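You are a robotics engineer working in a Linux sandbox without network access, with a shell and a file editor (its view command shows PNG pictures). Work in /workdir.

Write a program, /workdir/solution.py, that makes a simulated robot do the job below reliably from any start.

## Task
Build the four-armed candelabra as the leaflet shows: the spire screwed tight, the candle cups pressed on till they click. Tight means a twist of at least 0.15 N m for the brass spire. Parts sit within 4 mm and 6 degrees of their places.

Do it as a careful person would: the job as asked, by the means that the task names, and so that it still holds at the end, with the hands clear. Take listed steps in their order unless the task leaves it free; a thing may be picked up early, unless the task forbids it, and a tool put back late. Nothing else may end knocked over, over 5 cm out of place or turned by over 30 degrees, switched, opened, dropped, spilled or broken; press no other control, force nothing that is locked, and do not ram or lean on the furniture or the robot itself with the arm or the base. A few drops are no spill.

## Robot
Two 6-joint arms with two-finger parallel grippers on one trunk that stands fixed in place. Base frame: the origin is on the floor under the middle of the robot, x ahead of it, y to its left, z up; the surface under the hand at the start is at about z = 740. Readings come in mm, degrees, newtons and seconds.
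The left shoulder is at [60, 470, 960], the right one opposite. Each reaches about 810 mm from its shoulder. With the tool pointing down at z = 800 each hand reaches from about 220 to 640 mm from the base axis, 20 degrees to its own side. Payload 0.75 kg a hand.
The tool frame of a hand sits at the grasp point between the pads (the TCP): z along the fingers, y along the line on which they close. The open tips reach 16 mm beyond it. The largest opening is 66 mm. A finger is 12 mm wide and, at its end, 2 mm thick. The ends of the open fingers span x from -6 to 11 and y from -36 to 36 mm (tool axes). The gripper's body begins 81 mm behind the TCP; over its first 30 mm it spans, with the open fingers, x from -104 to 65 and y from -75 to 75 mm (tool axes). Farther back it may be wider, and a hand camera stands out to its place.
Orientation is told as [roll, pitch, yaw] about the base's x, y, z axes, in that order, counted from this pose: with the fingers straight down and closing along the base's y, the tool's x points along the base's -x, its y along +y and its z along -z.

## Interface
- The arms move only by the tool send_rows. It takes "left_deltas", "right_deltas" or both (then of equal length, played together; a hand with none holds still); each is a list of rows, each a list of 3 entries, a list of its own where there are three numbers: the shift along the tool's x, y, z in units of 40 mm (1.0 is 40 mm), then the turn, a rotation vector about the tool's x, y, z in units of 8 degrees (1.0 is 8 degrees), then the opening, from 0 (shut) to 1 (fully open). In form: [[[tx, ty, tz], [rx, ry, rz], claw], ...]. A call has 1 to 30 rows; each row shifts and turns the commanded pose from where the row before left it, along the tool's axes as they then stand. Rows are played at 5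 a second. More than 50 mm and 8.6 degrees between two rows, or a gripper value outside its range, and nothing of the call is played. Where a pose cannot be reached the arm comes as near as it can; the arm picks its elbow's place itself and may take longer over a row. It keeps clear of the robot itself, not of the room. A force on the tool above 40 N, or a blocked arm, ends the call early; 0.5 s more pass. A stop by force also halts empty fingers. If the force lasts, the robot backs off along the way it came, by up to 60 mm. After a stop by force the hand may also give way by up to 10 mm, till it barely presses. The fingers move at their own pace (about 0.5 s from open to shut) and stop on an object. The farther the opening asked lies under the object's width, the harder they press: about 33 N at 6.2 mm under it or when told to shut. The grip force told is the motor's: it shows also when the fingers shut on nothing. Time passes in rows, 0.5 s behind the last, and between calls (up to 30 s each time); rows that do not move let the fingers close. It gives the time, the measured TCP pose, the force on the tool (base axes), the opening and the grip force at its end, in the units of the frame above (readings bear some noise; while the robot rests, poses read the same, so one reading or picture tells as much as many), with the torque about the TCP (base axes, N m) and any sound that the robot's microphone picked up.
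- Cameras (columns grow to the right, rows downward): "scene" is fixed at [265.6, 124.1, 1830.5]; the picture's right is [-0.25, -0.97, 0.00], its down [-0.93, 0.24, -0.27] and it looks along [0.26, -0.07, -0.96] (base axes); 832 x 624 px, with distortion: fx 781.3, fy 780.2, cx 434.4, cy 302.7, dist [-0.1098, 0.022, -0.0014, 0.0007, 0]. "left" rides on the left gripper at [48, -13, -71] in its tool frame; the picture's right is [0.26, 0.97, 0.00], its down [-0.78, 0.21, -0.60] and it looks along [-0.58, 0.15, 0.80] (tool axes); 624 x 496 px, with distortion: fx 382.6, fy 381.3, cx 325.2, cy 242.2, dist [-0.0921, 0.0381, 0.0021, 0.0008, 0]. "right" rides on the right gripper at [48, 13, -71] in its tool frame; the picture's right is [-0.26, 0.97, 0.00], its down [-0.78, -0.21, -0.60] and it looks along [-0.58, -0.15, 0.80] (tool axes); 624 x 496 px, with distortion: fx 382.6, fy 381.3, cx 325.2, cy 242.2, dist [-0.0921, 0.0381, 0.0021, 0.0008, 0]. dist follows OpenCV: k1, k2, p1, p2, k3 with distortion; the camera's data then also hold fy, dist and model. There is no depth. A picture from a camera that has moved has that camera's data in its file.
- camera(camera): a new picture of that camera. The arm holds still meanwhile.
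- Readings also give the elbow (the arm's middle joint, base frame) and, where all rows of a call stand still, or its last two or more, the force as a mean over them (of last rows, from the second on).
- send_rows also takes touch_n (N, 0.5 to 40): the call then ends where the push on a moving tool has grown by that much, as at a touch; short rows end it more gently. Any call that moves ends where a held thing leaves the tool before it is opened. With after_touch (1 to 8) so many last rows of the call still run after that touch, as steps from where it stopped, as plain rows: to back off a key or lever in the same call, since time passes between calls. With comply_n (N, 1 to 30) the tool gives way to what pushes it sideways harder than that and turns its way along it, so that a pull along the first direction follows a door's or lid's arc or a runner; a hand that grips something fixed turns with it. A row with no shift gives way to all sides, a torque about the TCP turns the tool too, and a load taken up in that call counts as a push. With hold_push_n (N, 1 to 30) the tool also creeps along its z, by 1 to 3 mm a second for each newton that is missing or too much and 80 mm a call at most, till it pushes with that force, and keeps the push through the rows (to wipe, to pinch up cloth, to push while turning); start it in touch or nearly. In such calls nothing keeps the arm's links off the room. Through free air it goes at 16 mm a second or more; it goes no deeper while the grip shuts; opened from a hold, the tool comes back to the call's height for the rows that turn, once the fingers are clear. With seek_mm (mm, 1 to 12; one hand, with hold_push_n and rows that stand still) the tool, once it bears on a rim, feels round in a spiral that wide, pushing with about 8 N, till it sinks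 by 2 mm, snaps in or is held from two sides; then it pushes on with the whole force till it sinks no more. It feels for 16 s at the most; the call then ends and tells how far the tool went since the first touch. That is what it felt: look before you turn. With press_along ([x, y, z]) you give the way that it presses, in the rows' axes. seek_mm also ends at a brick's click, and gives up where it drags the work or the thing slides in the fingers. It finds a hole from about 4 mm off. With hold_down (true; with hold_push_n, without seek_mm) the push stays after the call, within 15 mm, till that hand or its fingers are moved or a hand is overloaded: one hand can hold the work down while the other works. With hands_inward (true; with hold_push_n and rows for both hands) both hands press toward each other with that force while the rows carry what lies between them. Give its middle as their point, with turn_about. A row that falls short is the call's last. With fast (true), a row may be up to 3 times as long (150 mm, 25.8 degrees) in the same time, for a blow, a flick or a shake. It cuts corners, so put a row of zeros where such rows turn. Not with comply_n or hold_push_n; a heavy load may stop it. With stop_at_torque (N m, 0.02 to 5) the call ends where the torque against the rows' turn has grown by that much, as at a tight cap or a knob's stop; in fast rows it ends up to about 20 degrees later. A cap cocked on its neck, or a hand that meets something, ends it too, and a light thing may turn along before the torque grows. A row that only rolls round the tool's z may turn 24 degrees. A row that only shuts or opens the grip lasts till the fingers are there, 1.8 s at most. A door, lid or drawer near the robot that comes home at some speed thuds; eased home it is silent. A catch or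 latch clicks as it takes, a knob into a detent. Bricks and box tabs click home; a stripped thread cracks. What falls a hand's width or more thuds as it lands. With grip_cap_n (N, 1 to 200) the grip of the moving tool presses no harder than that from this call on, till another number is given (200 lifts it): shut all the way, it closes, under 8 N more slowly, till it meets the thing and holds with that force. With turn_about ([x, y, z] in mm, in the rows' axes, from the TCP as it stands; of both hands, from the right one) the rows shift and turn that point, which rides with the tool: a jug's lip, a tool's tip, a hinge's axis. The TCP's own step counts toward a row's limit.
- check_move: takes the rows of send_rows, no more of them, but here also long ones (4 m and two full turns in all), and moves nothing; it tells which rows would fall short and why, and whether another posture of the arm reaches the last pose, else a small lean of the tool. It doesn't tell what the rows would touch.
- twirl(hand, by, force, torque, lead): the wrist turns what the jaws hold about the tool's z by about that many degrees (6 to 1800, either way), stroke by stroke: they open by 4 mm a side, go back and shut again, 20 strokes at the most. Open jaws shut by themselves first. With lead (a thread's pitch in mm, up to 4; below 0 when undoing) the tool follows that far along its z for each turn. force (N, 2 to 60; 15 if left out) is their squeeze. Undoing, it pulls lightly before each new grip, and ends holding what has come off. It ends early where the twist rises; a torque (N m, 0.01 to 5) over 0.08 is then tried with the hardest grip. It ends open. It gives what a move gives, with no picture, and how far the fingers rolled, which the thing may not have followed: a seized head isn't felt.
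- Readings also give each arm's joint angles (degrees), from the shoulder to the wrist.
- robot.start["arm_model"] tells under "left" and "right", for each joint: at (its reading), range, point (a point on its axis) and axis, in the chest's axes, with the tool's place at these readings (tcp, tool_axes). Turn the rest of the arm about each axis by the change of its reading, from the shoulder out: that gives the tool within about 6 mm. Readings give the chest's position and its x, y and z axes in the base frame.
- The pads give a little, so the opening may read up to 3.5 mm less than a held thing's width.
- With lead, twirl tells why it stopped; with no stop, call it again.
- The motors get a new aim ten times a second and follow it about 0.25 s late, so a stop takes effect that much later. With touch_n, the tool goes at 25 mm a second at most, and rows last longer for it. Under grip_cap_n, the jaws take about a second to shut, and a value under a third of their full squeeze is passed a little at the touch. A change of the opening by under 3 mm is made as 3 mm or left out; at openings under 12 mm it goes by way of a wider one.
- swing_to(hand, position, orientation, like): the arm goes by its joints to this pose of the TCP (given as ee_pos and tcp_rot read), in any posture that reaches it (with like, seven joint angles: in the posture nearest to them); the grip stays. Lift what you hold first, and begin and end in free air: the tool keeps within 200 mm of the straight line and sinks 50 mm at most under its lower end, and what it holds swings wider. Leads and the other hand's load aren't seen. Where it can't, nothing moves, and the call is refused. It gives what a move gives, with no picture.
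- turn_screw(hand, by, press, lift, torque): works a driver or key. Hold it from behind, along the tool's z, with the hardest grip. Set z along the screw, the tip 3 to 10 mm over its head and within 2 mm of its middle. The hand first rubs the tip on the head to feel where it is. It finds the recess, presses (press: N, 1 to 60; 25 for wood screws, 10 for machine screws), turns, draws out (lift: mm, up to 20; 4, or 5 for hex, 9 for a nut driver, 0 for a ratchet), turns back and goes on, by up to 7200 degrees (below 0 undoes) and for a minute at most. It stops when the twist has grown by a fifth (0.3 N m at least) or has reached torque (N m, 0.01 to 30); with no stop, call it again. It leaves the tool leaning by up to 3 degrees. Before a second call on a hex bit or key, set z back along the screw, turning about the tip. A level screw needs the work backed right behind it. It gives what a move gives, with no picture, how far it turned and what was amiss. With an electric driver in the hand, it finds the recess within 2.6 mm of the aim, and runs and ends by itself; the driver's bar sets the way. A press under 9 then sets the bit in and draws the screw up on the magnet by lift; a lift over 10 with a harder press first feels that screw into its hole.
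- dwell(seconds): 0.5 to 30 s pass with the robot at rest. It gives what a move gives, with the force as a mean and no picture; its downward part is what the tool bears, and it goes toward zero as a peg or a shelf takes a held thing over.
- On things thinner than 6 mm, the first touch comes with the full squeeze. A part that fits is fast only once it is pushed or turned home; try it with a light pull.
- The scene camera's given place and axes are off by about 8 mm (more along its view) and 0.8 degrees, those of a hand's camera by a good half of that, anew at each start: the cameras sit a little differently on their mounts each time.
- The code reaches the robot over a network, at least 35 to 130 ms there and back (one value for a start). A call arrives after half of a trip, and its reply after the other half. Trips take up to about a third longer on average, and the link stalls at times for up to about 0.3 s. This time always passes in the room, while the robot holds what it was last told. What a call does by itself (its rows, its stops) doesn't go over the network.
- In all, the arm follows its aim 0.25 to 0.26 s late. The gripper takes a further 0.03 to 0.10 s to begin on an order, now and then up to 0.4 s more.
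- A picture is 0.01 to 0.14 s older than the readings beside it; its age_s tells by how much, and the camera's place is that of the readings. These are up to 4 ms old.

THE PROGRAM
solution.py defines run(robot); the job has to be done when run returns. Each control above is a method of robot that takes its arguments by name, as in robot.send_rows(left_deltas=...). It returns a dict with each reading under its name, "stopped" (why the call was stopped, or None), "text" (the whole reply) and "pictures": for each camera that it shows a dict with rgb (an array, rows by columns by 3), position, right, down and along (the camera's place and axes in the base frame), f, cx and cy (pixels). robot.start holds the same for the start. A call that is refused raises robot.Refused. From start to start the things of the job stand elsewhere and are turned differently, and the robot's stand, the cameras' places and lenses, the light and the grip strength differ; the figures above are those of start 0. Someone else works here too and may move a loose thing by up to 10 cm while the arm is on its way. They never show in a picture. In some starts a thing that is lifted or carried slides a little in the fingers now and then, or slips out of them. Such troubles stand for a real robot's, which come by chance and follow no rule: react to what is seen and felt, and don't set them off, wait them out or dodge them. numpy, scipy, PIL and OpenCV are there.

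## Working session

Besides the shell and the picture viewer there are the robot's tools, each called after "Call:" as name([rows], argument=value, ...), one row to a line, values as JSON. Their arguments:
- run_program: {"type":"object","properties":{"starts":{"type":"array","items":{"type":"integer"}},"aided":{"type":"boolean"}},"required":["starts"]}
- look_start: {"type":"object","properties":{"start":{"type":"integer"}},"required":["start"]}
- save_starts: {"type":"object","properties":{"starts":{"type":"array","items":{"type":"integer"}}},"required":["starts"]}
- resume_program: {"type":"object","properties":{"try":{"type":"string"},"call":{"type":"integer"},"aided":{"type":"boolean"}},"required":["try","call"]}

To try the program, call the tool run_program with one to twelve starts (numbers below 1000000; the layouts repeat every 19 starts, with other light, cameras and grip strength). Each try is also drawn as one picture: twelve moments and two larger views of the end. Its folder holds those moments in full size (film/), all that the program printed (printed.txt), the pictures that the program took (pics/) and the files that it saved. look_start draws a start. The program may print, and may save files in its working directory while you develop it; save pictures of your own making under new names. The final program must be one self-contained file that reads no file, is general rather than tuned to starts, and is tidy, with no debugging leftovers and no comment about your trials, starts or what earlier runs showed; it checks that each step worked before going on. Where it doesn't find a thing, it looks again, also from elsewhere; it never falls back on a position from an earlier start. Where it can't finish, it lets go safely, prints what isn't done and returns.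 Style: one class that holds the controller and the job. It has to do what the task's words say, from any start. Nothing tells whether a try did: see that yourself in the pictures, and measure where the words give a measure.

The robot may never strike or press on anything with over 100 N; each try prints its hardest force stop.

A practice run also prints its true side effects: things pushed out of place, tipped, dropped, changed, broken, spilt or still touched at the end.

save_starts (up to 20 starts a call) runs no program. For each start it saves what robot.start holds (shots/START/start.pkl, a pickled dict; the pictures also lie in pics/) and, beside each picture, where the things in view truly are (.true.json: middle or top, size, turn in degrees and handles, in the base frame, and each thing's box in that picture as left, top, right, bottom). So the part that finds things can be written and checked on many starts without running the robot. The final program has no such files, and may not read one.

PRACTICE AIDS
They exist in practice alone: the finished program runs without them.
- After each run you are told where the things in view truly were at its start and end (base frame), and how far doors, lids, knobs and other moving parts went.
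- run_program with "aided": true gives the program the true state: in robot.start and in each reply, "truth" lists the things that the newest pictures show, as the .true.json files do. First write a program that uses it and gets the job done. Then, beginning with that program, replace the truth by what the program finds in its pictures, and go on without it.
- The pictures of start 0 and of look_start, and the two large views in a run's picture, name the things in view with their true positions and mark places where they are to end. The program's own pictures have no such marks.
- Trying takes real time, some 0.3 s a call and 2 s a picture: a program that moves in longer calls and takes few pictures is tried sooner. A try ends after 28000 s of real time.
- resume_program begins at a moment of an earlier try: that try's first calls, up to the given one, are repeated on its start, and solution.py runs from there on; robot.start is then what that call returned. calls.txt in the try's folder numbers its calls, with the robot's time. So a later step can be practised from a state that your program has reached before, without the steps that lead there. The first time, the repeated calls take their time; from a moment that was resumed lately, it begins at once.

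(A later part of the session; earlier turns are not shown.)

```bash
cd /workdir && cat src/e_find.py src/f_room.py
```

```text
# ---------------------------------------------------------------- finding things

CELL = 2.0
TABLE_LOW, TABLE_HIGH = np.array([216.0, -680.0, 734.0]), np.array([824.0, 600.0, 846.0])


def read_map(view, image, points):
    pixels = np.clip(np.rint(project(view, points)[0]).astype(int), 0, np.array(image.shape[::-1]) - 1)
    return image[pixels[:, 1], pixels[:, 0]]


def find_tray(views):
    """The tray's pose, from its green felt and then from its edges."""
    xs, ys = np.arange(250, 800, 4.0), np.arange(-600, 600, 4.0)
    points, green = lattice(xs, ys, [TABLE + FELT]), 0
    for view in views:
        green = green + in_sight(view, points) * (read_map(view, colour_ratios(view.rgb)[1], points) - view.cast[0] < -0.25)
    patches, _ = ndimage.label(np.reshape(green > 1, (len(xs), len(ys))))
    felt = points[patches.ravel() == np.bincount(patches[patches > 0], minlength=2)[1:].argmax() + 1]
    centre, _, angle = cv2.minAreaRect(felt[:, :2].astype(np.float32))
    guess = shift(*centre, TABLE) @ turn(2, rad((angle + 45) % 90 - 45))
    return fit([belief(make_tray(), guess, (10.0, 0.01))], views, (10, 6, 3, 2), cover_of([]), budget=400).pose


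def find_leaflet(marks):
    """The pose of the leaning leaflet's lower edge, from the marks on its print."""
    marks = marks[(marks[:, 2] > 785) & (marks[:, 2] < 1020) & (np.abs(marks[:, 0] - 290 - 0.57 * marks[:, 2]) < 70)]
    terms, weight = np.c_[np.ones(len(marks)), marks[:, 1]], np.ones(len(marks))
    ahead = marks[:, 0] - 0.57 * (marks[:, 2] - TABLE)
    for _ in range(20):
        line = np.linalg.lstsq(terms * weight[:, None], ahead * weight, rcond=None)[0]
        weight = 1 / np.hypot(1, (terms @ line - ahead) / 2)
    middle = np.mean(np.percentile(marks[weight > 0.5, 1], [0.5, 99.5]))
    return shift(line[0] + line[1] * middle, middle, TABLE) @ turn(2, -np.arctan(line[1]))


def metal_volume(views, low, high):
    """For each cell, the share of the views that see metal there; copper counts below zero."""
    counts = np.ceil((high - low) / (4 * CELL)).astype(int)
    blocks = lattice(*map(np.arange, counts)) * 4
    centres = low + (blocks + 1.5) * CELL
    seen = np.array([in_sight(v, centres, margin=3.0) for v in views])
    metal = [colour_maps(v)[..., 3] for v in views]
    votes = sum(s * read_map(v, cv2.dilate(np.abs(m), np.ones((13, 13))), centres) for v, m, s in zip(views, metal, seen))
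    likely = (votes > 0.6 * seen.sum(0)) & (seen.sum(0) >= 2)
    cells = (blocks[likely, None] + lattice(*[np.arange(4)] * 3)).reshape(-1, 3)
    seen, share = np.repeat(seen[:, likely], 64, 1), np.zeros((2, len(cells)))
    for view, image, mine in zip(views, metal, seen):
        found = read_map(view, image, low + cells[mine] * CELL)
        share[:, mine] += [np.abs(found), found]
    volume = np.zeros(counts * 4, np.float32)
    volume[tuple(cells.T)] = (share[0] / seen.sum(0)) ** 3 * np.where(share[1] < -0.2 * share[0], -1, 1)
    return volume


def spread_out(points, count):
    """So many of the points, each as far as can be from those before it."""
    chosen, distance = [], norm(points - points.mean(0)) + 1000
    for _ in range(count):
        chosen.append(points[distance.argmax()])
        distance = np.minimum(distance, norm(points - chosen[-1]))
    return np.array(chosen)


def orientations(folds, step, most_tilt):
    """Turns, about a step apart, that look different on a shape with so many folds (0: round)."""
    tilts = np.arange(0, most_tilt + 1e-6, step)
    ways = np.array([(t, a) for t in tilts for a in np.arange(0, 2 * np.pi - step / 2, step / max(np.sin(t), 1e-3))])
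    spins = turn(2, np.arange(0, 2 * np.pi / folds - 1e-6, step) if folds else [0.0])
    return ((turn(2, ways[:, 1]) @ turn(1, ways[:, 0]))[:, None] @ spins).reshape(-1, 4, 4)


@cache
def template(kind):
    """Probes inside and around a shape, in many orientations, and the weight of each."""
    shape, (anchor, most_tilt) = SHAPES[kind], SEARCH[kind]
    cloud, tree = shape.cloud[shape.cloud[:, 2] < (28 if kind == "foot" else 99)], cKDTree(shape.cloud[:, :3])
    exposed = np.all([tree.query(cloud[:, :3] + d * cloud[:, 3:])[0] > 0.85 * d for d in (4.5, 9)], 0)
    around = spread_out(cloud[exposed], 96)
    inside = spread_out(cloud, 48)
    probes = np.vstack([inside[:, :3] - 2.2 * inside[:, 3:], around[:, :3] + 4.5 * around[:, 3:]]) - anchor
    turns = orientations(0, rad(4), rad(most_tilt)) if kind == "foot" else orientations(shape.folds, rad(15), rad(most_tilt))
    sideways = np.clip(1.05 - 1.4 * np.abs(turns[:, 2, :3] @ around[:, 3:].T), 0.02, 1)
    weights = np.hstack([np.full((len(turns), 48), 1 / 48), -0.8 * sideways / sideways.sum(1, keepdims=True)])
    return turns @ shift(*-np.array(anchor)), np.rint(carry(turns, probes) / CELL).astype(np.int32), weights.T.astype(np.float32)


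def propose(kind, volume, low, count):
    """Distinct poses at which the shape fills the volume best and has free space around it."""
    shape, (turns, probes, weights) = SHAPES[kind], template(kind)
    border = np.abs(probes).max() + 1
    field = np.pad((np.clip(volume, 0, 1) * 50).astype(np.uint8), border)
    offsets = (probes @ field.strides).T.astype(np.int32)
    cells = 2 * np.argwhere(ndimage.uniform_filter(volume, 3)[::2, ::2, ::2] > 0.4)
    seeds, field = ((cells + border) @ field.strides).astype(np.int32), field.ravel()
    if not len(seeds):
        return []
    first = sum(field[seeds[:, None] + offsets[k]] for k in range(5))
    tally = np.cumsum(np.bincount(first.ravel(), minlength=256)[::-1])[::-1]
    seed, way = np.nonzero(first >= max(50, np.argmax(tally < 500000) - 1))
    score = sum(field[seeds[seed] + offset[way]] * weight[way] for offset, weight in zip(offsets, weights)) / 50
    order, poses = np.argsort(-score)[:40000], []
    found, score = shift(*(low + cells[seed[order]] * CELL).T) @ turns[way[order]], score[order]
    marks = [[0, 0, -22], [0, 0, 28], [PIN, 0, 45]] if kind == "arm" else [[0, 0, 0], [0, 0, 40]]
    places, middles = carry(found, np.array(marks)), carry(found, shape.middle[None])[:, 0]
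    while len(poses) < count and len(score) and score.max() > 0.08:
        best = score.argmax()
        poses.append(found[best])
        score[norm(places - places[best]).max(1) < 12] = 0
        score[norm(middles - middles[best]) < 20] *= 0.85
    return poses


def carve(volume, low, shape, pose, margin):
    """Empties the cells in and near a shape."""
    points, cells = carry(pose, shape.cloud[:, :3]), np.argwhere(volume)
    cells = cells[norm(low + cells * CELL - points.mean(0)) < 2 * shape.reach]
    distance, nearest = cKDTree(points).query(low + cells * CELL)
    inside = np.sum((low + cells * CELL - points[nearest]) * (shape.cloud[nearest, 3:] @ pose[:3, :3].T), 1) < 0
    volume[tuple(cells[(distance < margin) | (inside & (distance < 20))].T)] = 0


def overlap(a, b):
    """The share of the smaller part that runs through the other."""
    a, b = sorted((a, b), key=lambda part: len(SHAPES[part.kind].cloud))
    points, cloud = carry(invert(b.pose) @ a.pose, SHAPES[a.kind].inner), SHAPES[b.kind].cloud
    distance, nearest = cKDTree(cloud[:, :3]).query(points)
    return np.mean((np.sum((points - cloud[nearest, :3]) * cloud[nearest, 3:], 1) < 0) & (distance < 15) | (distance < 2))


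def cover_of(parts):
    return np.vstack([np.zeros((0, 3))] + [carry(p.pose, SHAPES[p.kind].screen) for p in parts]).astype(np.float32)


def over_floor(tray, points):
    """How high points lie over the table or the tray."""
    local = carry(invert(tray), points)
    return local[..., 2] - FELT * np.all(np.abs(local[..., :2]) < TRAY_HALF, -1)


def judge(kind, pose, views, cover, tray, spans=(3, 2), budget=110):
    """A part fitted from this guess, with a merit that tells how well it explains the pictures."""
    shape = SHAPES[kind]
    views = best_views(views, shape, pose, 6)
    cover = cover[norm(cover[:, :2] - pose[:2, 3]) < 200]
    part = fit([belief(shape, pose, (6.0, 0.25))], views, spans, cover, budget=budget)
    lowest = np.percentile(over_floor(tray, carry(part.pose, shape.cloud[:, :3])), 0.5)
    resting = np.interp(lowest, [-9, -3, 10, 14], [0.5, 1, 1, 0.85]) * (1 + 0.03 * part.pose[2, 2])
    coloured = min(1, filled(shape, part.pose, views, cover, PAINT[kind]) / 0.75)
    merit = part.support / USUAL_SUPPORT[kind] * min(1, part.count / 150) * coloured * resting
    return SimpleNamespace(kind=kind, pose=part.pose, merit=merit)


def rested(kind, pose, tray):
    """The pose moved up or down onto the floor."""
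    return shift(0, 0, -np.percentile(over_floor(tray, carry(pose, SHAPES[kind].cloud[:, :3])), 0.3)) @ pose


def look_alikes(part):
    """Poses at which a part looks much the same as at its own."""
    if part.kind == "foot":
        return part.pose @ turn(2, rad([0, 22.5, 45, 67.5]))
    waist = shift(0, 0, dict(hub=13.4, pan=9, knop=17, stem=30, cup=25).get(part.kind, 0))
    return [part.pose] + [part.pose @ waist @ turn(0, np.pi) @ invert(waist)] * bool(waist[2, 3])


def find_parts(views, wanted, volume, low, known, tray):
    """Looks for so many parts of each kind in the volume, apart from the known ones."""
    found = []
    for part in known:
        carve(volume, low, SHAPES[part.kind], part.pose, 9 if part.kind == "foot" else 4)
    for kinds, effort, least in [(("foot", "knop"), 5, 0.7), (wanted, 4, 0.75), (wanted, 16, 0.7), (wanted, 40, LEAST_MERIT)]:
        missing = {kind: wanted.get(kind, 0) - sum(p.kind == kind for p in found) for kind in kinds}
        cover, pool = cover_of(known + found), []
        for kind in (kind for kind in kinds if missing[kind]):
            guesses = propose(kind, PAINT[kind] * volume, low, effort + 3 * missing[kind])
            spans = (12, 8, 5, 3) if kind == "foot" else (5, 3)
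            rough = sorted((judge(kind, pose, views, cover, tray, spans, 70) for pose in guesses), key=lambda p: -p.merit)
            fine = [judge(kind, pose, views, cover, tray) for p in rough[:effort // 4 + 2 * missing[kind]] for pose in look_alikes(p)]
            fine = sorted(fine, key=lambda p: -p.merit)
            pool += fine + [judge(kind, rested(kind, p.pose, tray), views, cover, tray, (3, 3, 2)) for p in fine[:2 * missing[kind]]]
        for part in sorted(pool, key=lambda p: -p.merit):
            if missing[part.kind] and part.merit > least and all(overlap(part, p) < 0.12 for p in known + found):
                found.append(part)
                missing[part.kind] -= 1
                carve(volume, low, SHAPES[part.kind], part.pose, 9 if part.kind == "foot" else 4)
    return found


def filled(shape, pose, views, cover, paint):
    """The share of the shape's visible picture that has its colour."""
    points, found = carry(pose, shape.inner), [np.zeros(1)]
    for view in views:
        around = project(view, points[in_sight(view, points, cover)])[0][:, None] + [[-1.5, 0], [1.5, 0], [0, 1.5], [0, -1.5]]
        found += [(paint * sample(colour_maps(view), around)[..., 3]).max(1)] if len(around) else []
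    return np.mean(np.clip(np.concatenate(found), 0, 1))


def best_views(views, shape, pose, count):
    """The views that show most of the shape, and largest."""
    points = carry(pose, shape.inner)
    worth = np.array([in_sight(v, points).mean() ** 2 * v.lens[0, 0] / norm(v.pose[:3, 3] - points[0]) for v in views])
    return [views[i] for i in np.argsort(-worth)[:count] if worth[i] > 0.1]


SHAPES = make_shapes()
# For each kind: a point deep inside it, and the largest tilt at which it is looked for.
SEARCH = dict(foot=((0, 0, 16), 16), knop=((0, 0, 17), 180), hub=((0, 0, 25), 180), stem=((0, 0, 26), 180), pan=((0, 0, 5), 180),
              cup=((0, 0, 22), 180), spire=((0, 0, 9), 180), arm=((0, 0, 12), 180))
PAINT = dict.fromkeys(SEARCH, 1) | {"knop": -1}
COUNT = dict(foot=1, stem=1, hub=1, knop=1, spire=1, arm=4, pan=4, cup=4)
USUAL_SUPPORT = dict(foot=0.35, stem=0.46, hub=0.42, knop=0.44, spire=0.5, arm=0.46, pan=0.55, cup=0.35)
LEAST_MERIT = 0.55


# ---------------------------------------------------------------- room to move

FAR, FIELD_CELL = 30.0, 1.5
PEG = solid([turned([4, 0, 4, 13, 0, 13])])
STAND = [((-400, -900, 0), (205, 900, 800)), ((-400, -360, 0), (100, 360, 2000)),
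         ((-50, 360, 0), (170, 580, 1000)), ((-50, -580, 0), (170, -360, 1000))]


def distance_to_shape(shape, pose, points):
    if not hasattr(shape, "field"):
        shape.corner = shape.skin[:, :3].min(0) - FAR - 2
        cells = np.rint((shape.skin[:, :3] - shape.corner) / FIELD_CELL).astype(int)
        empty = np.ones(cells.max(0) + int(FAR / FIELD_CELL) + 2, bool)
        empty[tuple(cells.T)] = False
        shape.field = np.minimum(ndimage.distance_transform_edt(empty, FIELD_CELL), FAR).astype(np.float32)
    cells = np.rint((carry(invert(pose), points) - shape.corner) / FIELD_CELL).astype(int)
    return shape.field.ravel()[np.ravel_multi_index(np.moveaxis(cells, -1, 0), shape.field.shape, mode="clip")]


def distance_to_box(frame, low, high, points):
    local = carry(invert(frame), points)
    beyond = np.maximum(low - local, local - high)
    return norm(np.maximum(beyond, 0)) + np.minimum(beyond.max(-1), 0)


def distances(room, points):
    """How far points lie from the room's boxes, shapes and robot blocks; FAR at the most."""
    flat = points.reshape(-1, 3)
    out, (x, y, z) = np.full(len(flat), FAR), flat.T.copy()
    lowest, highest = flat.min(0), flat.max(0)
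    for low, high, measure in room:
        if (low < highest).all() and (high > lowest).all():
            near = np.flatnonzero((z < high[2]) & (z > low[2]) & (x > low[0]) & (x < high[0]) & (y > low[1]) & (y < high[1]))
            if len(near):
                out[near] = np.minimum(out[near], measure(flat[near]))
    return out.reshape(points.shape[:-1])


def obstacle(corners, measure):
    return corners.min(0) - FAR, corners.max(0) + FAR, measure


def shape_obstacle(shape, pose):
    return obstacle(carry(pose, shape.cloud[:, :3]), partial(distance_to_shape, shape, pose))


def box_obstacle(frame, low, high):
    return obstacle(carry(frame, lattice(*zip(low, high))), partial(distance_to_box, frame, np.array(low), np.array(high)))


def block_obstacle(shape, pose):
    def measure(points):
        return (carry(invert(pose), points) @ shape.planes[:, :3].T + shape.planes[:, 3]).max(1) - 8
    return obstacle(carry(pose, shape.corners), measure)


def furniture(tray, leaflet):
    boxes = [(tray, (-900, -1500, -300), (900, 1500, 0)), (tray, (*-TRAY_HALF, 0), (*TRAY_HALF, FELT)), (tray, *RACK),
             (leaflet @ turn(1, rad(30)), (-2, -228, -10), (150, 228, 305))] + [(np.eye(4), *box) for box in STAND]
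    return [box_obstacle(*box) for box in boxes] + [shape_obstacle(PEG, tray @ shift(x, y, FELT)) for x, y, _, _ in PEGS]


def hand_probes(tip_spacing, spacing):
    """Points on the shut hand: place, how each follows the opening, and the room that it needs."""
    finger = FINGERS[0].surface
    finger = np.vstack([thinned(finger[finger[:, 2] > -6], tip_spacing), thinned(finger[finger[:, 2] <= -6], spacing / 2)])
    body = thinned(np.vstack([b.surface for b in GRIPPER]), spacing)
    need = np.interp(finger[:, 2], [-60, -10, 10], [6, 2.5, 0.7])
    return np.vstack([np.c_[finger * [1, side, 1], np.full(len(finger), side / 2), need] for side in (1, -1)]
                     + [np.c_[body, np.tile([0, 9], (len(body), 1))]])


HAND_PROBES, COARSE_PROBES = hand_probes(3.5, 17), hand_probes(9, 24)
HAND_CORNERS = np.insert(np.vstack([carry(pose, b.corners) for b, pose in hand_blocks(np.eye(4), 20)]), 3, 1, axis=1)
FOREARM_PROBES = thinned(FOREARM_BLOCK.surface[FOREARM_BLOCK.surface[:, 0] > -220], 26)


def hand_points(tool, gap, probes=HAND_PROBES):
    return carry(tool, probes[:, :3] + np.outer(probes[:, 3], [0, gap, 0]))


def spare_room(room, hand, q, gap, probes=HAND_PROBES, load=None):
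    """By how much an arm, and the points that it carries, have more room than they need, at each posture."""
    _, wrist, tool = links(hand, q)
    points = [hand_points(tool, gap, probes), carry(wrist, FOREARM_PROBES)] + ([] if load is None else [carry(tool, load)])
    need = np.r_[probes[:, 4], np.full(len(FOREARM_PROBES), 12), np.zeros(0 if load is None else len(load))]
    return (distances(room, np.concatenate(points, -2)) - need).min(-1)


# ---------------------------------------------------------------- grasps

# Where a part may be taken: a place on an upright axis, the width there, the headings and a merit.
EVERY_WAY = range(0, 360, 15)
GRIP_SITES = dict(
    foot=[((0, 0, 150), 7, [0], 0), ((0, 0, 110), 7, [0], -0.2)],
    stem=[((0, 0, 27), 37.4, [0], 0), ((0, 0, 58), 20, [0], -0.8)],
    hub=[((0, 0, 33), 24.8, [0, 22, 45, 68], 0), ((0, 0, 25), 24.8, [45], 0), ((SOCKET, 0, 17), 18.8, range(0, 360, 30), -0.8)],
    knop=[((0, 0, 17), 28.6, [0], 0)],
    spire=[((0, 0, 8), 22.4, [0], 0), ((0, 0, 12), 22.4, [0], 0), ((0, 0, 26.5), 18.6, [0], -0.1)],
    arm=[((0, 0, 7), 13, EVERY_WAY, 0), ((0, 0, 15), 13, EVERY_WAY, 0), ((PIN, 0, 14), 13.6, EVERY_WAY, -0.1)],
    pan=[((0, 0, 8.7), 48.2, [0], 0)],
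    cup=[((0, 0, 21), 25, [0], 0), ((0, 0, 29), 25, [0], 0), ((0, 0, 3), 17.6, [0], -0.8)])
PAD_MIDDLE = 3.0


def pinch(points, tool, opening):
    """Where fingers that close from this opening meet the points: the width, its middle and both contact patches."""
    x, y, z = carry(invert(tool), points).T
    low, high, slant = (np.interp(z, FINGER_SLICES[::-1, 0], FINGER_SLICES[::-1, i]) for i in (1, 2, 3))
    between = (z < 15.5) & (x > low) & (x < high) & (np.abs(y) - slant < opening / 2)
    if not between.any():
        return 0, 0, []
    x, y, z, slant = x[between], y[between], z[between], slant[between]
    ends = [np.max(side * y - slant) for side in (1, -1)]
    return sum(ends), (ends[0] - ends[1]) / 2, [np.c_[x, z][side * y - slant > end - 0.6] for side, end in zip((1, -1), ends)]


@cache
def grasps(kind):
    """The ways to hold a part: the tool's pose on it, the width, the opening beforehand and a merit."""
    shape, found = SHAPES[kind], []
    points, back = thinned(shape.skin, 1.3)[:, :3], shift(0, 0, -np.arange(0, 40, 8.0))
    for place, width, headings, merit in GRIP_SITES[kind]:
        near = points[norm(points - place) < 50]
        for heading, tilt, roll, depth in lattice(headings, range(0, 170, 10), [0, 180], [2, 6, 9, 12]):
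            tool = shift(*place) @ turn(2, rad(heading)) @ turn(1, np.pi + rad(tilt)) @ turn(2, rad(roll))
            tool = tool @ shift(-PAD_MIDDLE, 0, -depth)
            gap, middle, patches = pinch(near, tool, width + 12)
            if abs(middle) > 0.7 or not width - 3.5 < gap < width + 7:
                continue
            contact = np.vstack(patches)
            if norm(patches[0].mean(0) - patches[1].mean(0)) > 3 or not -14 < contact[:, 1].mean() < 13:
                continue
            for opening in np.minimum(gap + np.array([16, 11]), OPEN):
                if distance_to_shape(shape, np.eye(4), hand_points(tool @ back, opening, COARSE_PROBES)).min() > 2.9:
                    shallow = np.interp(contact[:, 1].mean(), [-14, -4, 6, 9, 12], [0.5, 0, 0, 0.25, 1.2])
                    found.append((tool, gap, opening, merit + 0.1 * min(norm(contact.std(0)), 4) - shallow + (opening - gap) / 25))
                    break
    return SimpleNamespace(**dict(zip(("tools", "widths", "openings", "merits"), map(np.array, zip(*found)))))


def symmetries(kind):
    return turn(2, np.arange(0, 2 * np.pi - 1e-6, 2 * np.pi / (SHAPES[kind].folds or 36)))


# The leans, in degrees, at which a part rests on a flat top.
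RESTS = dict(stem=[0, 90, -90], hub=[0], knop=[0, 90, -90], spire=[0, 95, -95], arm=[90, -90], pan=[0], cup=[0, 78, -78])
HOVER, LIFT = 48.0, 40.0
JOINT_LEVERS = np.array([600.0, 600.0, 450.0, 200.0, 220.0, 120.0])

# How each part sits on its host, and how far it slides on.
SEATS = dict(stem=("foot", shift(0, 0, 33.5)[None], 151.5), hub=("foot", shift(0, 0, 99.5)[None], 85.5),
             knop=("foot", shift(0, 0, 139.5)[None], 45.5), spire=("foot", shift(0, 0, 173.5)[None], 11.5),
             arm=("hub", QUARTERS @ shift(SOCKET, 0, 26.7), 22.0), pan=("arm", shift(PIN, 0, 24.6)[None], 20.8),
             cup=("arm", shift(PIN, 0, 34.6)[None], 10.8))
```

```bash
cd /workdir && cat src/m_ctl.py src/n_plan.py
```

```text
# ---------------------------------------------------------------- the controller and the job

PARK = rad([0, -20, 100, 0, 80, 0])
SURVEY = rad([[21, -6, 103, 10, 92, 12], [-16, -18, 131, 78, 62, 68], [-8, 9, 90, 64, 40, 105],
              [10, 42, 39, 42, 84, 101], [43, 23, 74, 23, 40, 59], [35, 43, 29, -21, 81, -92],
              [44, 32, 49, -44, 104, -92], [76, 18, 84, -64, 77, -117], [65, 0, 114, -74, 86, -46]])
# Per arm: joint offsets, wrist backlash, then the camera's shift and turn on its mount.
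ARM_SPREAD = np.r_[rad([2, 1.5, 1.5, 3, 2, 2, 0.15, 0.15]), [5.0] * 3, rad([0.4] * 3)]
SCENE_SPREAD = np.r_[[12.0] * 3, rad([1.0] * 3)]
# A joint rests off its command by sag (per N m of load) and, against its motion, by friction.
SAG = rad([0, 0.17, 0.15, 0.5, 0.7, 0.5])
FRICTION, LOAD_FRICTION = rad([0.26, 0.10, 0.13, 0.08, 0.08, 0.15]), rad([0, 0.096, 0.096, 0, 0, 0])


class Trouble(Exception):
    """A step did not work out."""


class CandelabraBuilder:
    """Controls the two arms and builds the candelabra."""

    def __init__(self, robot):
        self.robot, self.reply = robot, robot.start
        self.arms = {}
        for hand in HANDS:
            q = read_joints(self.reply, hand)
            mount = invert(read_pose(self.reply, hand)) @ told_camera_pose(robot.start["pictures"][hand])
            self.arms[hand] = SimpleNamespace(
                q=q, command=q - SAG * gravity_torque(hand, q), mount=mount, errors=np.zeros(len(ARM_SPREAD)),
                lag=np.zeros((2, 6)), usual_lag=np.zeros((2, 6)), opening=OPEN, held=None, grip=None)
        self.scene_errors = np.zeros(6)
        self.casts, self.screens = dict.fromkeys(HANDS + ('scene',), (0.0, 0.0)), []
        self.setup()

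    # ------------------------------------------------------------ readings

    def call(self, control, **arguments):
        self.reply = getattr(self.robot, control)(**arguments)
        for hand, arm in self.arms.items():
            arm.q = read_joints(self.reply, hand)
        return self.reply

    def joint_error(self, hand, q, errors=None):
        """By how much the links lie off the motors' angles q."""
        errors = self.arms[hand].errors if errors is None else errors
        play = np.tanh(gravity_torque(hand, q) / 0.05) * np.r_[0, 0, 0, errors[6:8], 0]
        return errors[:6] + play

    def joints(self, hand):
        return self.arms[hand].q + self.joint_error(hand, self.arms[hand].q)

    def tool(self, hand):
        return forward(hand, self.joints(hand))

    def mount(self, hand, errors=None):
        arm = self.arms[hand]
        return nudged(arm.mount, (arm.errors if errors is None else errors)[8:])

    def gap(self, hand):
        return self.reply[hand + "_finger_gap"]

    def snap(self, camera):
        """A new picture with its calibrated camera."""
        picture = self.robot.camera(camera=camera)["pictures"][camera]
        lens = np.array([[picture["f"], 0, picture["cx"]], [0, picture["fy"], picture["cy"]], [0, 0, 1.0]])
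        view = SimpleNamespace(camera=camera, rgb=picture["rgb"], lens=lens, dist=np.array(picture["dist"], float),
                               told=told_camera_pose(picture), motors={h: self.arms[h].q for h in HANDS},
                               gaps={h: self.gap(h) for h in HANDS}, maps=[])
        return self.locate(view)

    def locate(self, view):
        view.joints = {h: q + self.joint_error(h, q) for h, q in view.motors.items()}
        view.tools = {h: forward(h, q) for h, q in view.joints.items()}
        view.pose = (nudged(view.told, self.scene_errors) if view.camera == "scene"
                     else view.tools[view.camera] @ self.mount(view.camera))
        view.cast = self.casts[view.camera]
        view.blocks = self.screens + [b for h in HANDS for b in arm_blocks(h, view.joints[h], view.gaps[h])[:2 if h == view.camera else 8]]
        return view

    # ------------------------------------------------------------ motion

    def rest_error(self, hand, q, rising):
        """Where joints come to rest, from their command, after rising or falling to q."""
        torque, lag = gravity_torque(hand, q), self.arms[hand].lag
        friction = FRICTION + LOAD_FRICTION * np.abs(torque)
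        return SAG * torque + np.where(rising, lag[1] - friction, lag[0] + friction)

    def rows_to(self, hand, commands):
        """Rows that take the commanded pose through these joint commands."""
        arm, rows = self.arms[hand], []
        for goal in commands:
            start, whole = arm.command, step_between(forward(hand, arm.command), forward(hand, goal))
            pieces = int(max(norm(whole[:3]) / 46, norm(whole[3:]) / rad(8.2))) + 1
            poses = forward(hand, np.linspace(start, goal, pieces + 1))
            for a, b in zip(poses, poses[1:]):
                step = step_between(np.eye(4), invert(a) @ b)
                rows.append([(step[:3] / 40).tolist(), (step[3:] / rad(8)).tolist(), arm.opening / OPEN])
            arm.command = goal
        return rows

    def play(self, hand, rows, **options):
        """Plays rows. After a stop the command is taken anew from where the arm stands."""
        arm = self.arms[hand]
        for first in range(0, len(rows), 30):
            stopped = self.call("send_rows", **{hand + "_deltas": rows[first:first + 30]}, **options)["stopped"]
            if stopped:
                arm.command = arm.q - SAG * gravity_torque(hand, arm.q)
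                return stopped
        return None

    def follow(self, hand, path, free=True, **options):
        """Takes the links through these joint angles, each joint led by its friction."""
        arm = self.arms[hand]
        path = np.atleast_2d(path)
        path = path - self.joint_error(hand, path)
        at, error, commands = arm.q, arm.q - arm.command, []
        driven, rising = np.zeros(6, bool), np.zeros(6, bool)
        far = np.abs(path - arm.q).max(0) > rad(6)
        arm.lag = np.where(far, arm.usual_lag, arm.lag)
        for q in path:
            moves = np.abs(q - at) > rad([0.015, 0.015, 0.02, 0.05, 0.04, 0.12])
            rising, driven = np.where(moves, q > at, rising), driven | moves
            error, at = np.where(driven, self.rest_error(hand, q, rising), error), np.where(moves, q, at)
            commands.append(at - error)
        stopped = self.play(hand, self.rows_to(hand, commands), **options)
        if free and not stopped:
            surprise = np.where(driven, np.clip(arm.q - at, -rad(0.8), rad(0.8)), 0)
            side = (rising.astype(int), np.arange(6))
            arm.lag[side] += surprise
            arm.usual_lag[side] += 0.3 * far * (arm.lag[side] - arm.usual_lag[side])
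        return stopped

    def glide(self, hand, goal, pace=12.0, free=True, **options):
        """Moves the tool along a straight line, by pace mm a row."""
        start = self.tool(hand)
        step = step_between(start, goal)
        count = int(max(norm(step[:3]) / pace, norm(step[3:]) / rad(5))) + 1
        path = inverse(hand, np.array([nudged(start, step * i / count) for i in range(1, count + 1)]))
        if not np.isfinite(path).all() or np.abs(np.diff(path, axis=0, prepend=[self.joints(hand)])).max() > 0.6:
            raise Trouble("a straight move is out of reach")
        return self.follow(hand, path, free, **options)

    def settle(self, hand, goal, within=0.4, tries=6):
        """Corrects the tool till it is that near to the goal; returns how near it came."""
        for attempt in range(tries + 1):
            step = step_between(self.tool(hand), goal)
            miss = max(norm(step[:3]), 40 * norm(step[3:]))
            if miss < within or attempt == tries or self.glide(hand, goal):
                return miss

    def sweep(self, hand, corners):
        """Goes by the joints through these postures, easing in and out."""
        route = np.vstack([self.joints(hand), corners])
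        fine = np.concatenate([np.linspace(a, b, 40, endpoint=False) for a, b in zip(route, route[1:])] + [route[-1:]])
        poses = forward(hand, fine)
        steps = np.array([step_between(a, b) for a, b in zip(poses, poses[1:])])
        cost = np.max([norm(steps[:, :3]) / 42, norm(steps[:, 3:]) / rad(7.8),
                       np.abs(np.diff(fine, axis=0)).max(1) / rad(9)], 0)
        along = np.r_[0, np.cumsum(cost + 1e-9)]
        ease = min(0.45, along[-1] / 3)
        marks = np.r_[np.linspace(ease, along[-1] - ease, int(along[-1] - 2 * ease) + 2), along[-1]]
        return self.follow(hand, np.column_stack([np.interp(marks, along, fine[:, j]) for j in range(6)]))

    # ------------------------------------------------------------ calibration

    def calibrate(self, views):
        """Finds the joints' offsets and the cameras' true places from marks that the views share."""
        size = len(ARM_SPREAD)
        share = {"left": slice(0, size), "right": slice(size, 2 * size), "scene": slice(2 * size, None)}

        def camera_at(view, errors):
            if view.camera == "scene":
                return nudged(view.told, errors)
            hand, q = view.camera, view.motors[view.camera]
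            return forward(hand, q + self.joint_error(hand, q, errors)) @ self.mount(hand, errors)

        result = adjust_bundle(views, lambda errors: np.array([camera_at(v, errors[share[v.camera]]) for v in views]),
                               np.r_[ARM_SPREAD, ARM_SPREAD, SCENE_SPREAD])
        for hand in HANDS:
            self.arms[hand].errors = result.errors[share[hand]]
        self.scene_errors = result.errors[share["scene"]]
        self.casts = {camera: colour_cast([v for v in views if v.camera == camera]) for camera in share}
        for view in views:
            self.locate(view)
        return result

    # ------------------------------------------------------------ planning

    def standing(self, *but):
        """The parts that stand or lie somewhere."""
        but += tuple(arm.held for arm in self.arms.values())
        return [p for p in self.parts if not any(p is b for b in but)]

    def room(self, *but):
        return self.furniture + [shape_obstacle(SHAPES[p.kind], p.pose) for p in self.standing(*but)]

    def other_arm(self, hand):
        """The other arm and what it holds, as obstacles."""
        other = OTHER[hand]
        arm, blocks = self.arms[other], arm_blocks(other, self.joints(other), self.gap(other))
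        held = [shape_obstacle(SHAPES[arm.held.kind], self.tool(other) @ arm.grip)] if arm.held else []
        return [block_obstacle(*b) for b in blocks] + held

    def ease(self, hand, q):
        """How well the arm works in these postures: about 0 if well, and minus infinity if not at all."""
        motors = q - self.arms[hand].errors[:6]
        margin = np.degrees(np.minimum(motors - JOINT_MIN, JOINT_MAX - motors))
        with np.errstate(invalid="ignore", over="ignore"):
            strain = np.sum([0, 0.5, 1, 0.5, 1, 0.5] * np.exp(-margin / [9, 4, 12, 9, 14, 9]), -1)
            return np.where(margin.min(-1) > 0, -strain, -np.inf)

    def options(self, hand, part, poses, purpose, rise, grips=None, bonus=0.0):
        """Rates taking or putting a part at each pose with each grasp, as yet without looking for obstacles."""
        grips = grips or grasps(part.kind)
        heights = ((invert(self.tray) @ poses)[:, None, 2:3] @ grips.tools)[:, :, 0]
        pose_index, grip_index = np.nonzero((heights[..., 2] < 0.2) & ((heights @ HAND_CORNERS.T).min(-1) > 0.5))
        tools, score = poses[pose_index] @ grips.tools[grip_index], np.full(heights.shape[:2], -np.inf)
        score[pose_index, grip_index] = self.ease(hand, inverse(hand, tools)) - 1.5 * tools[:, 2, 1] ** 2
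        if purpose == "fit" and part.kind == "spire":
            score[:, (grips.tools[:, 2, 2] > -0.98) | (grips.widths < 20)] = -np.inf
        return SimpleNamespace(hand=hand, part=part, poses=poses, purpose=purpose, rise=rise, grips=grips,
                               score=score + np.reshape(bonus, (-1, 1)), checked=np.zeros(score.shape, bool))

    def check(self, table, pose_index, grip_index, room):
        """Lowers the score of one option by how tight its way in and out is."""
        hand, grips = table.hand, table.grips
        tool = table.poses[pose_index] @ grips.tools[grip_index]
        up = shift(0, 0, np.linspace(0, table.rise, int(table.rise / 16) + 2)[1:]) @ tool
        q = inverse(hand, np.concatenate([tool @ shift(0, 0, -np.array([0, 8, 22, HOVER])), up]))
        ease, spare = self.ease(hand, q).min(), -1
        if ease > -np.inf and np.abs(np.diff(q[np.r_[3:-1:-1, 4:len(q)]], axis=0)).max() < 0.5:
            spare = spare_room(room, hand, q[:4], grips.openings[grip_index]).min()
        if spare >= 0:
            spare = min(spare, spare_room(room, hand, q[4:], grips.widths[grip_index]).min())
        if spare >= 0 and table.purpose == "take":
            spare = min(spare, spare_room(room, hand, q[3:4], OPEN).min())
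        loss = np.exp(-spare / 3) + 0.5 * (self.ease(hand, q[0]) - ease) if spare >= 0 else np.inf
        table.score[pose_index, grip_index] -= loss
        table.checked[pose_index, grip_index] = True

    def best_grip(self, tables, room, least=-np.inf):
        """The best grasp for all these tables together: its score, its index and the pose index in each table."""
        best = [t.score.max(0) for t in tables]
        while True:
            total = sum(best) + tables[0].grips.merits
            grip = total.argmax()
            if total[grip] <= least:
                return None
            poses = [t.score[:, grip].argmax() for t in tables]
            pending = [i for i, t in enumerate(tables) if not t.checked[poses[i], grip]]
            if not pending:
                return SimpleNamespace(score=total[grip], grip=grip, poses=poses, tables=tables)
            self.check(tables[pending[-1]], poses[pending[-1]], grip, room)
            best[pending[-1]][grip] = tables[pending[-1]].score[:, grip].max()

    def free_spots(self, part):
        """Places on the table, within reach of both hands if there are any, where a part can wait."""
        spots = lattice(np.arange(270, 380, 25.0), np.arange(-400, 401, 20.0), [0])
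        spots[:, 2] = self.floor_at(spots)
        others = [shape_obstacle(SHAPES[p.kind], p.pose) for p in self.standing(part)] + self.furniture[1:]
        ring = turn(2, np.arange(12) * np.pi / 6)[:, :3, 0] * SHAPES[part.kind].reach * 0.8
        probes = spots[:, None] + np.vstack([ring, [0, 0, 0]]) + [0, 0, 8]
        free = (distances(others, probes).min(1) > 14) & (norm(spots[:, :2] - self.site[:2, 3]) > 90 + SHAPES[part.kind].reach)
        chosen = []
        for side in (1, -1):
            mine = spots[free & (side * spots[:, 1] > 0)]
            for wish in ([290, 150 * side], [320, 290 * side]):
                chosen += [mine[norm(mine[:, :2] - wish).argmin()]] if len(mine) else []
        return np.unique(chosen, axis=0)

    def floor_at(self, points):
        return self.tray[2, 3] - (points[..., :2] - self.tray[:2, 3]) @ self.tray[:2, 2]

    def rests(self, part, fits):
        """Poses in which a part can be set down, and how well the job goes on from each."""
        poses, worth, shape = [], [], SHAPES[part.kind]
        for spot in self.free_spots(part):
            for lean in RESTS[part.kind]:
                tilted = turn(0 if part.kind == "arm" else 1, rad(lean)) @ shift(*-shape.middle)
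                turned_round = [rested(part.kind, shift(*spot) @ turn(2, yaw) @ tilted, self.tray) for yaw in rad(np.arange(0, 360, 20))]
                poses += turned_round
                if lean and part.kind != "arm":
                    worth += [-3.0] * len(turned_round)
                    continue
                for i, pose in enumerate(turned_round):
                    if i and not shape.folds:
                        worth.append(worth[-1])
                        continue
                    takes = [self.options(t.hand, part, pose @ symmetries(part.kind), "take", LIFT) for t in fits]
                    worth.append(max(np.max(a.score.max(0) + b.score.max(0) + b.grips.merits) for a, b in zip(takes, fits)))
        return np.array(poses), np.maximum(np.minimum(worth, 0.5), -4) - 2.2

    def plan_move(self, part, goals, rise, room=None):
        """The best way to bring a part to one of the goals, or else nearer to that; None if there is none."""
        room, best = room or self.room(part), None
        takes = [self.options(hand, part, part.pose @ symmetries(part.kind), "take", LIFT) for hand in HANDS]
        fits = [self.options(hand, part, goals, "fit", rise) for hand in HANDS] if len(goals) else []
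        for take, put in zip(takes, fits):
            best = self.best_grip([take, put], room, best.score if best else -np.inf) or best
        if part.kind != "foot" and (not best or best.score < -1.8):
            for put in fits:
                for _ in range(3):
                    self.best_grip([put], room)
            poses, worth = self.rests(part, fits) if fits else self.rests(part, [self.options(h, part, self.site[None], "rest", LIFT) for h in HANDS])
            for take in takes:
                put = self.options(take.hand, part, poses, "rest", LIFT, bonus=worth)
                best = self.best_grip([take, put], room, best.score if best else -np.inf) or best
        return best

    def route(self, hand, goal):
        """Postures by which the arm gets to the goal with room to spare."""
        arm, start, room = self.arms[hand], self.joints(hand), self.room() + self.other_arm(hand)
        load = carry(arm.grip, thinned(SHAPES[arm.held.kind].cloud[:, :3], 7)) if arm.held else None
        gap = self.gap(hand) if arm.held else arm.opening
        ends = forward(hand, np.array([start, goal]))
        spare_at_ends = spare_room(room, hand, np.array([start, goal]), gap, COARSE_PROBES, load)

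        def passable(a, b, margin):
            count = int(np.abs(b - a) @ JOINT_LEVERS / 24) + 2
            q = np.linspace(a, b, count)
            tools = forward(hand, q)
            away = np.maximum(norm(tools[:, None, :3, 3] - ends[:, :3, 3]), 100 * norm(q[:, None] - [start, goal]))
            wanted = np.minimum(margin, (spare_at_ends - 1.5 + 0.2 * away).min(1))
            if arm.held and arm.held.kind == "foot" and np.any((tools @ arm.grip)[:, 2, 2] < np.cos(rad(16))):
                return False
            return all(np.all(spare_room(room, hand, q[k::4], gap, COARSE_PROBES, load) >= wanted[k::4]) for k in range(min(4, count)))

        raised = shift(0, 0, np.array([50, 110, 180, 250]))[:, None] @ ends
        across = [nudged(a, step_between(a, b) * share) for a, b in raised for share in (1 / 3, 2 / 3)]
        tucked = np.array([start, goal]) + rad([[0, -15, 0, 0, 0, 0], [0, -35, 10, 0, 0, 0]])[:, None]
        vias = np.vstack([inverse(hand, np.concatenate([*raised, across, ends @ shift(0, 0, -70)])), *tucked, PARK])
        for margin, extra in ((16, 0), (12, 30), (5, 60)):
            scatter = np.linspace(start, goal, extra) + self.chance.normal(size=(extra, 6)) * rad([20, 20, 25, 30, 25, 30])
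            nodes = np.vstack([vias, scatter])
            nodes = nodes[self.ease(hand, nodes) > -np.inf]
            nodes = np.vstack([start, goal, nodes[spare_room(room, hand, nodes, gap, COARSE_PROBES, load) > margin]])
            cost, clear = norm((nodes[:, None] - nodes) * JOINT_LEVERS) + 40, set()
            while True:
                before = sparse.csgraph.dijkstra(cost, indices=1, return_predecessors=True)[1]
                if before[0] < 0:
                    break
                path = [0]
                while path[-1] != 1:
                    path.append(before[path[-1]])
                for i, j in zip(path, path[1:]):
                    if (i, j) not in clear and not passable(nodes[i], nodes[j], margin):
                        cost[i, j] = cost[j, i] = 0
                        break
                    clear.add((i, j))
                else:
                    return nodes[path[1:]]
        return None

    def viewpoints(self, hand, points, taken=(), ranges=(170, 220, 290), heights=(12, 28, 45, 62), avoid=()):
        """Postures, the best first, in which a hand's camera sees the points from another side than the taken views."""
        centre, arm = points.mean(0), self.arms[hand]
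        bearing, height, distance, roll = lattice(rad(np.arange(0, 360, 15)), rad(heights), ranges,
                                                  rad([0, -35, 35, -70, 70, -110, 110, 180])).T
        aimed = shift(*centre) @ turn(2, bearing) @ turn(0, -np.pi / 2 - height) @ turn(2, roll) @ shift(0, 0, -distance)
        cameras = aimed @ turn(0, rad(-9))
        q = inverse(hand, cameras @ invert(self.mount(hand)))
        score = 0.5 * self.ease(hand, q) - distance / 200 - 0.1 * np.nan_to_num(norm(q - self.joints(hand)))
        for view in taken:
            score -= 2.5 * np.abs(aimed[:, :3, 2] @ unit(centre - view.pose[:3, 3])) ** 3
        room, cover, rated = self.room() + self.other_arm(hand) + list(avoid), cover_of(self.standing()), []
        cover = cover[norm(cover - centre) < 260]
        screens = self.screens + arm_blocks(OTHER[hand], self.joints(OTHER[hand]), self.gap(OTHER[hand]))
        order = np.argsort(-score)[:np.sum(score > -np.inf)]
        for batch in (order[i:i + 20] for i in range(0, len(order), 20)):
            if len(rated) > 2 and score[batch[0]] < max(merit for merit, _ in rated):
                break
            for i in batch[spare_room(room, hand, q[batch], OPEN, COARSE_PROBES) > 14]:
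                view = copy(self.sample_views[hand])
                view.pose, view.blocks = cameras[i], screens + hand_blocks(forward(hand, q[i]), OPEN)[:2]
                facing_eye = points + 6 * unit(cameras[i, :3, 3] - points)
                rated.append((score[i] - 4 * (1 - in_sight(view, facing_eye, cover).mean()), i))
        return [q[i] for _, i in sorted(rated, reverse=True)[:5]]
```

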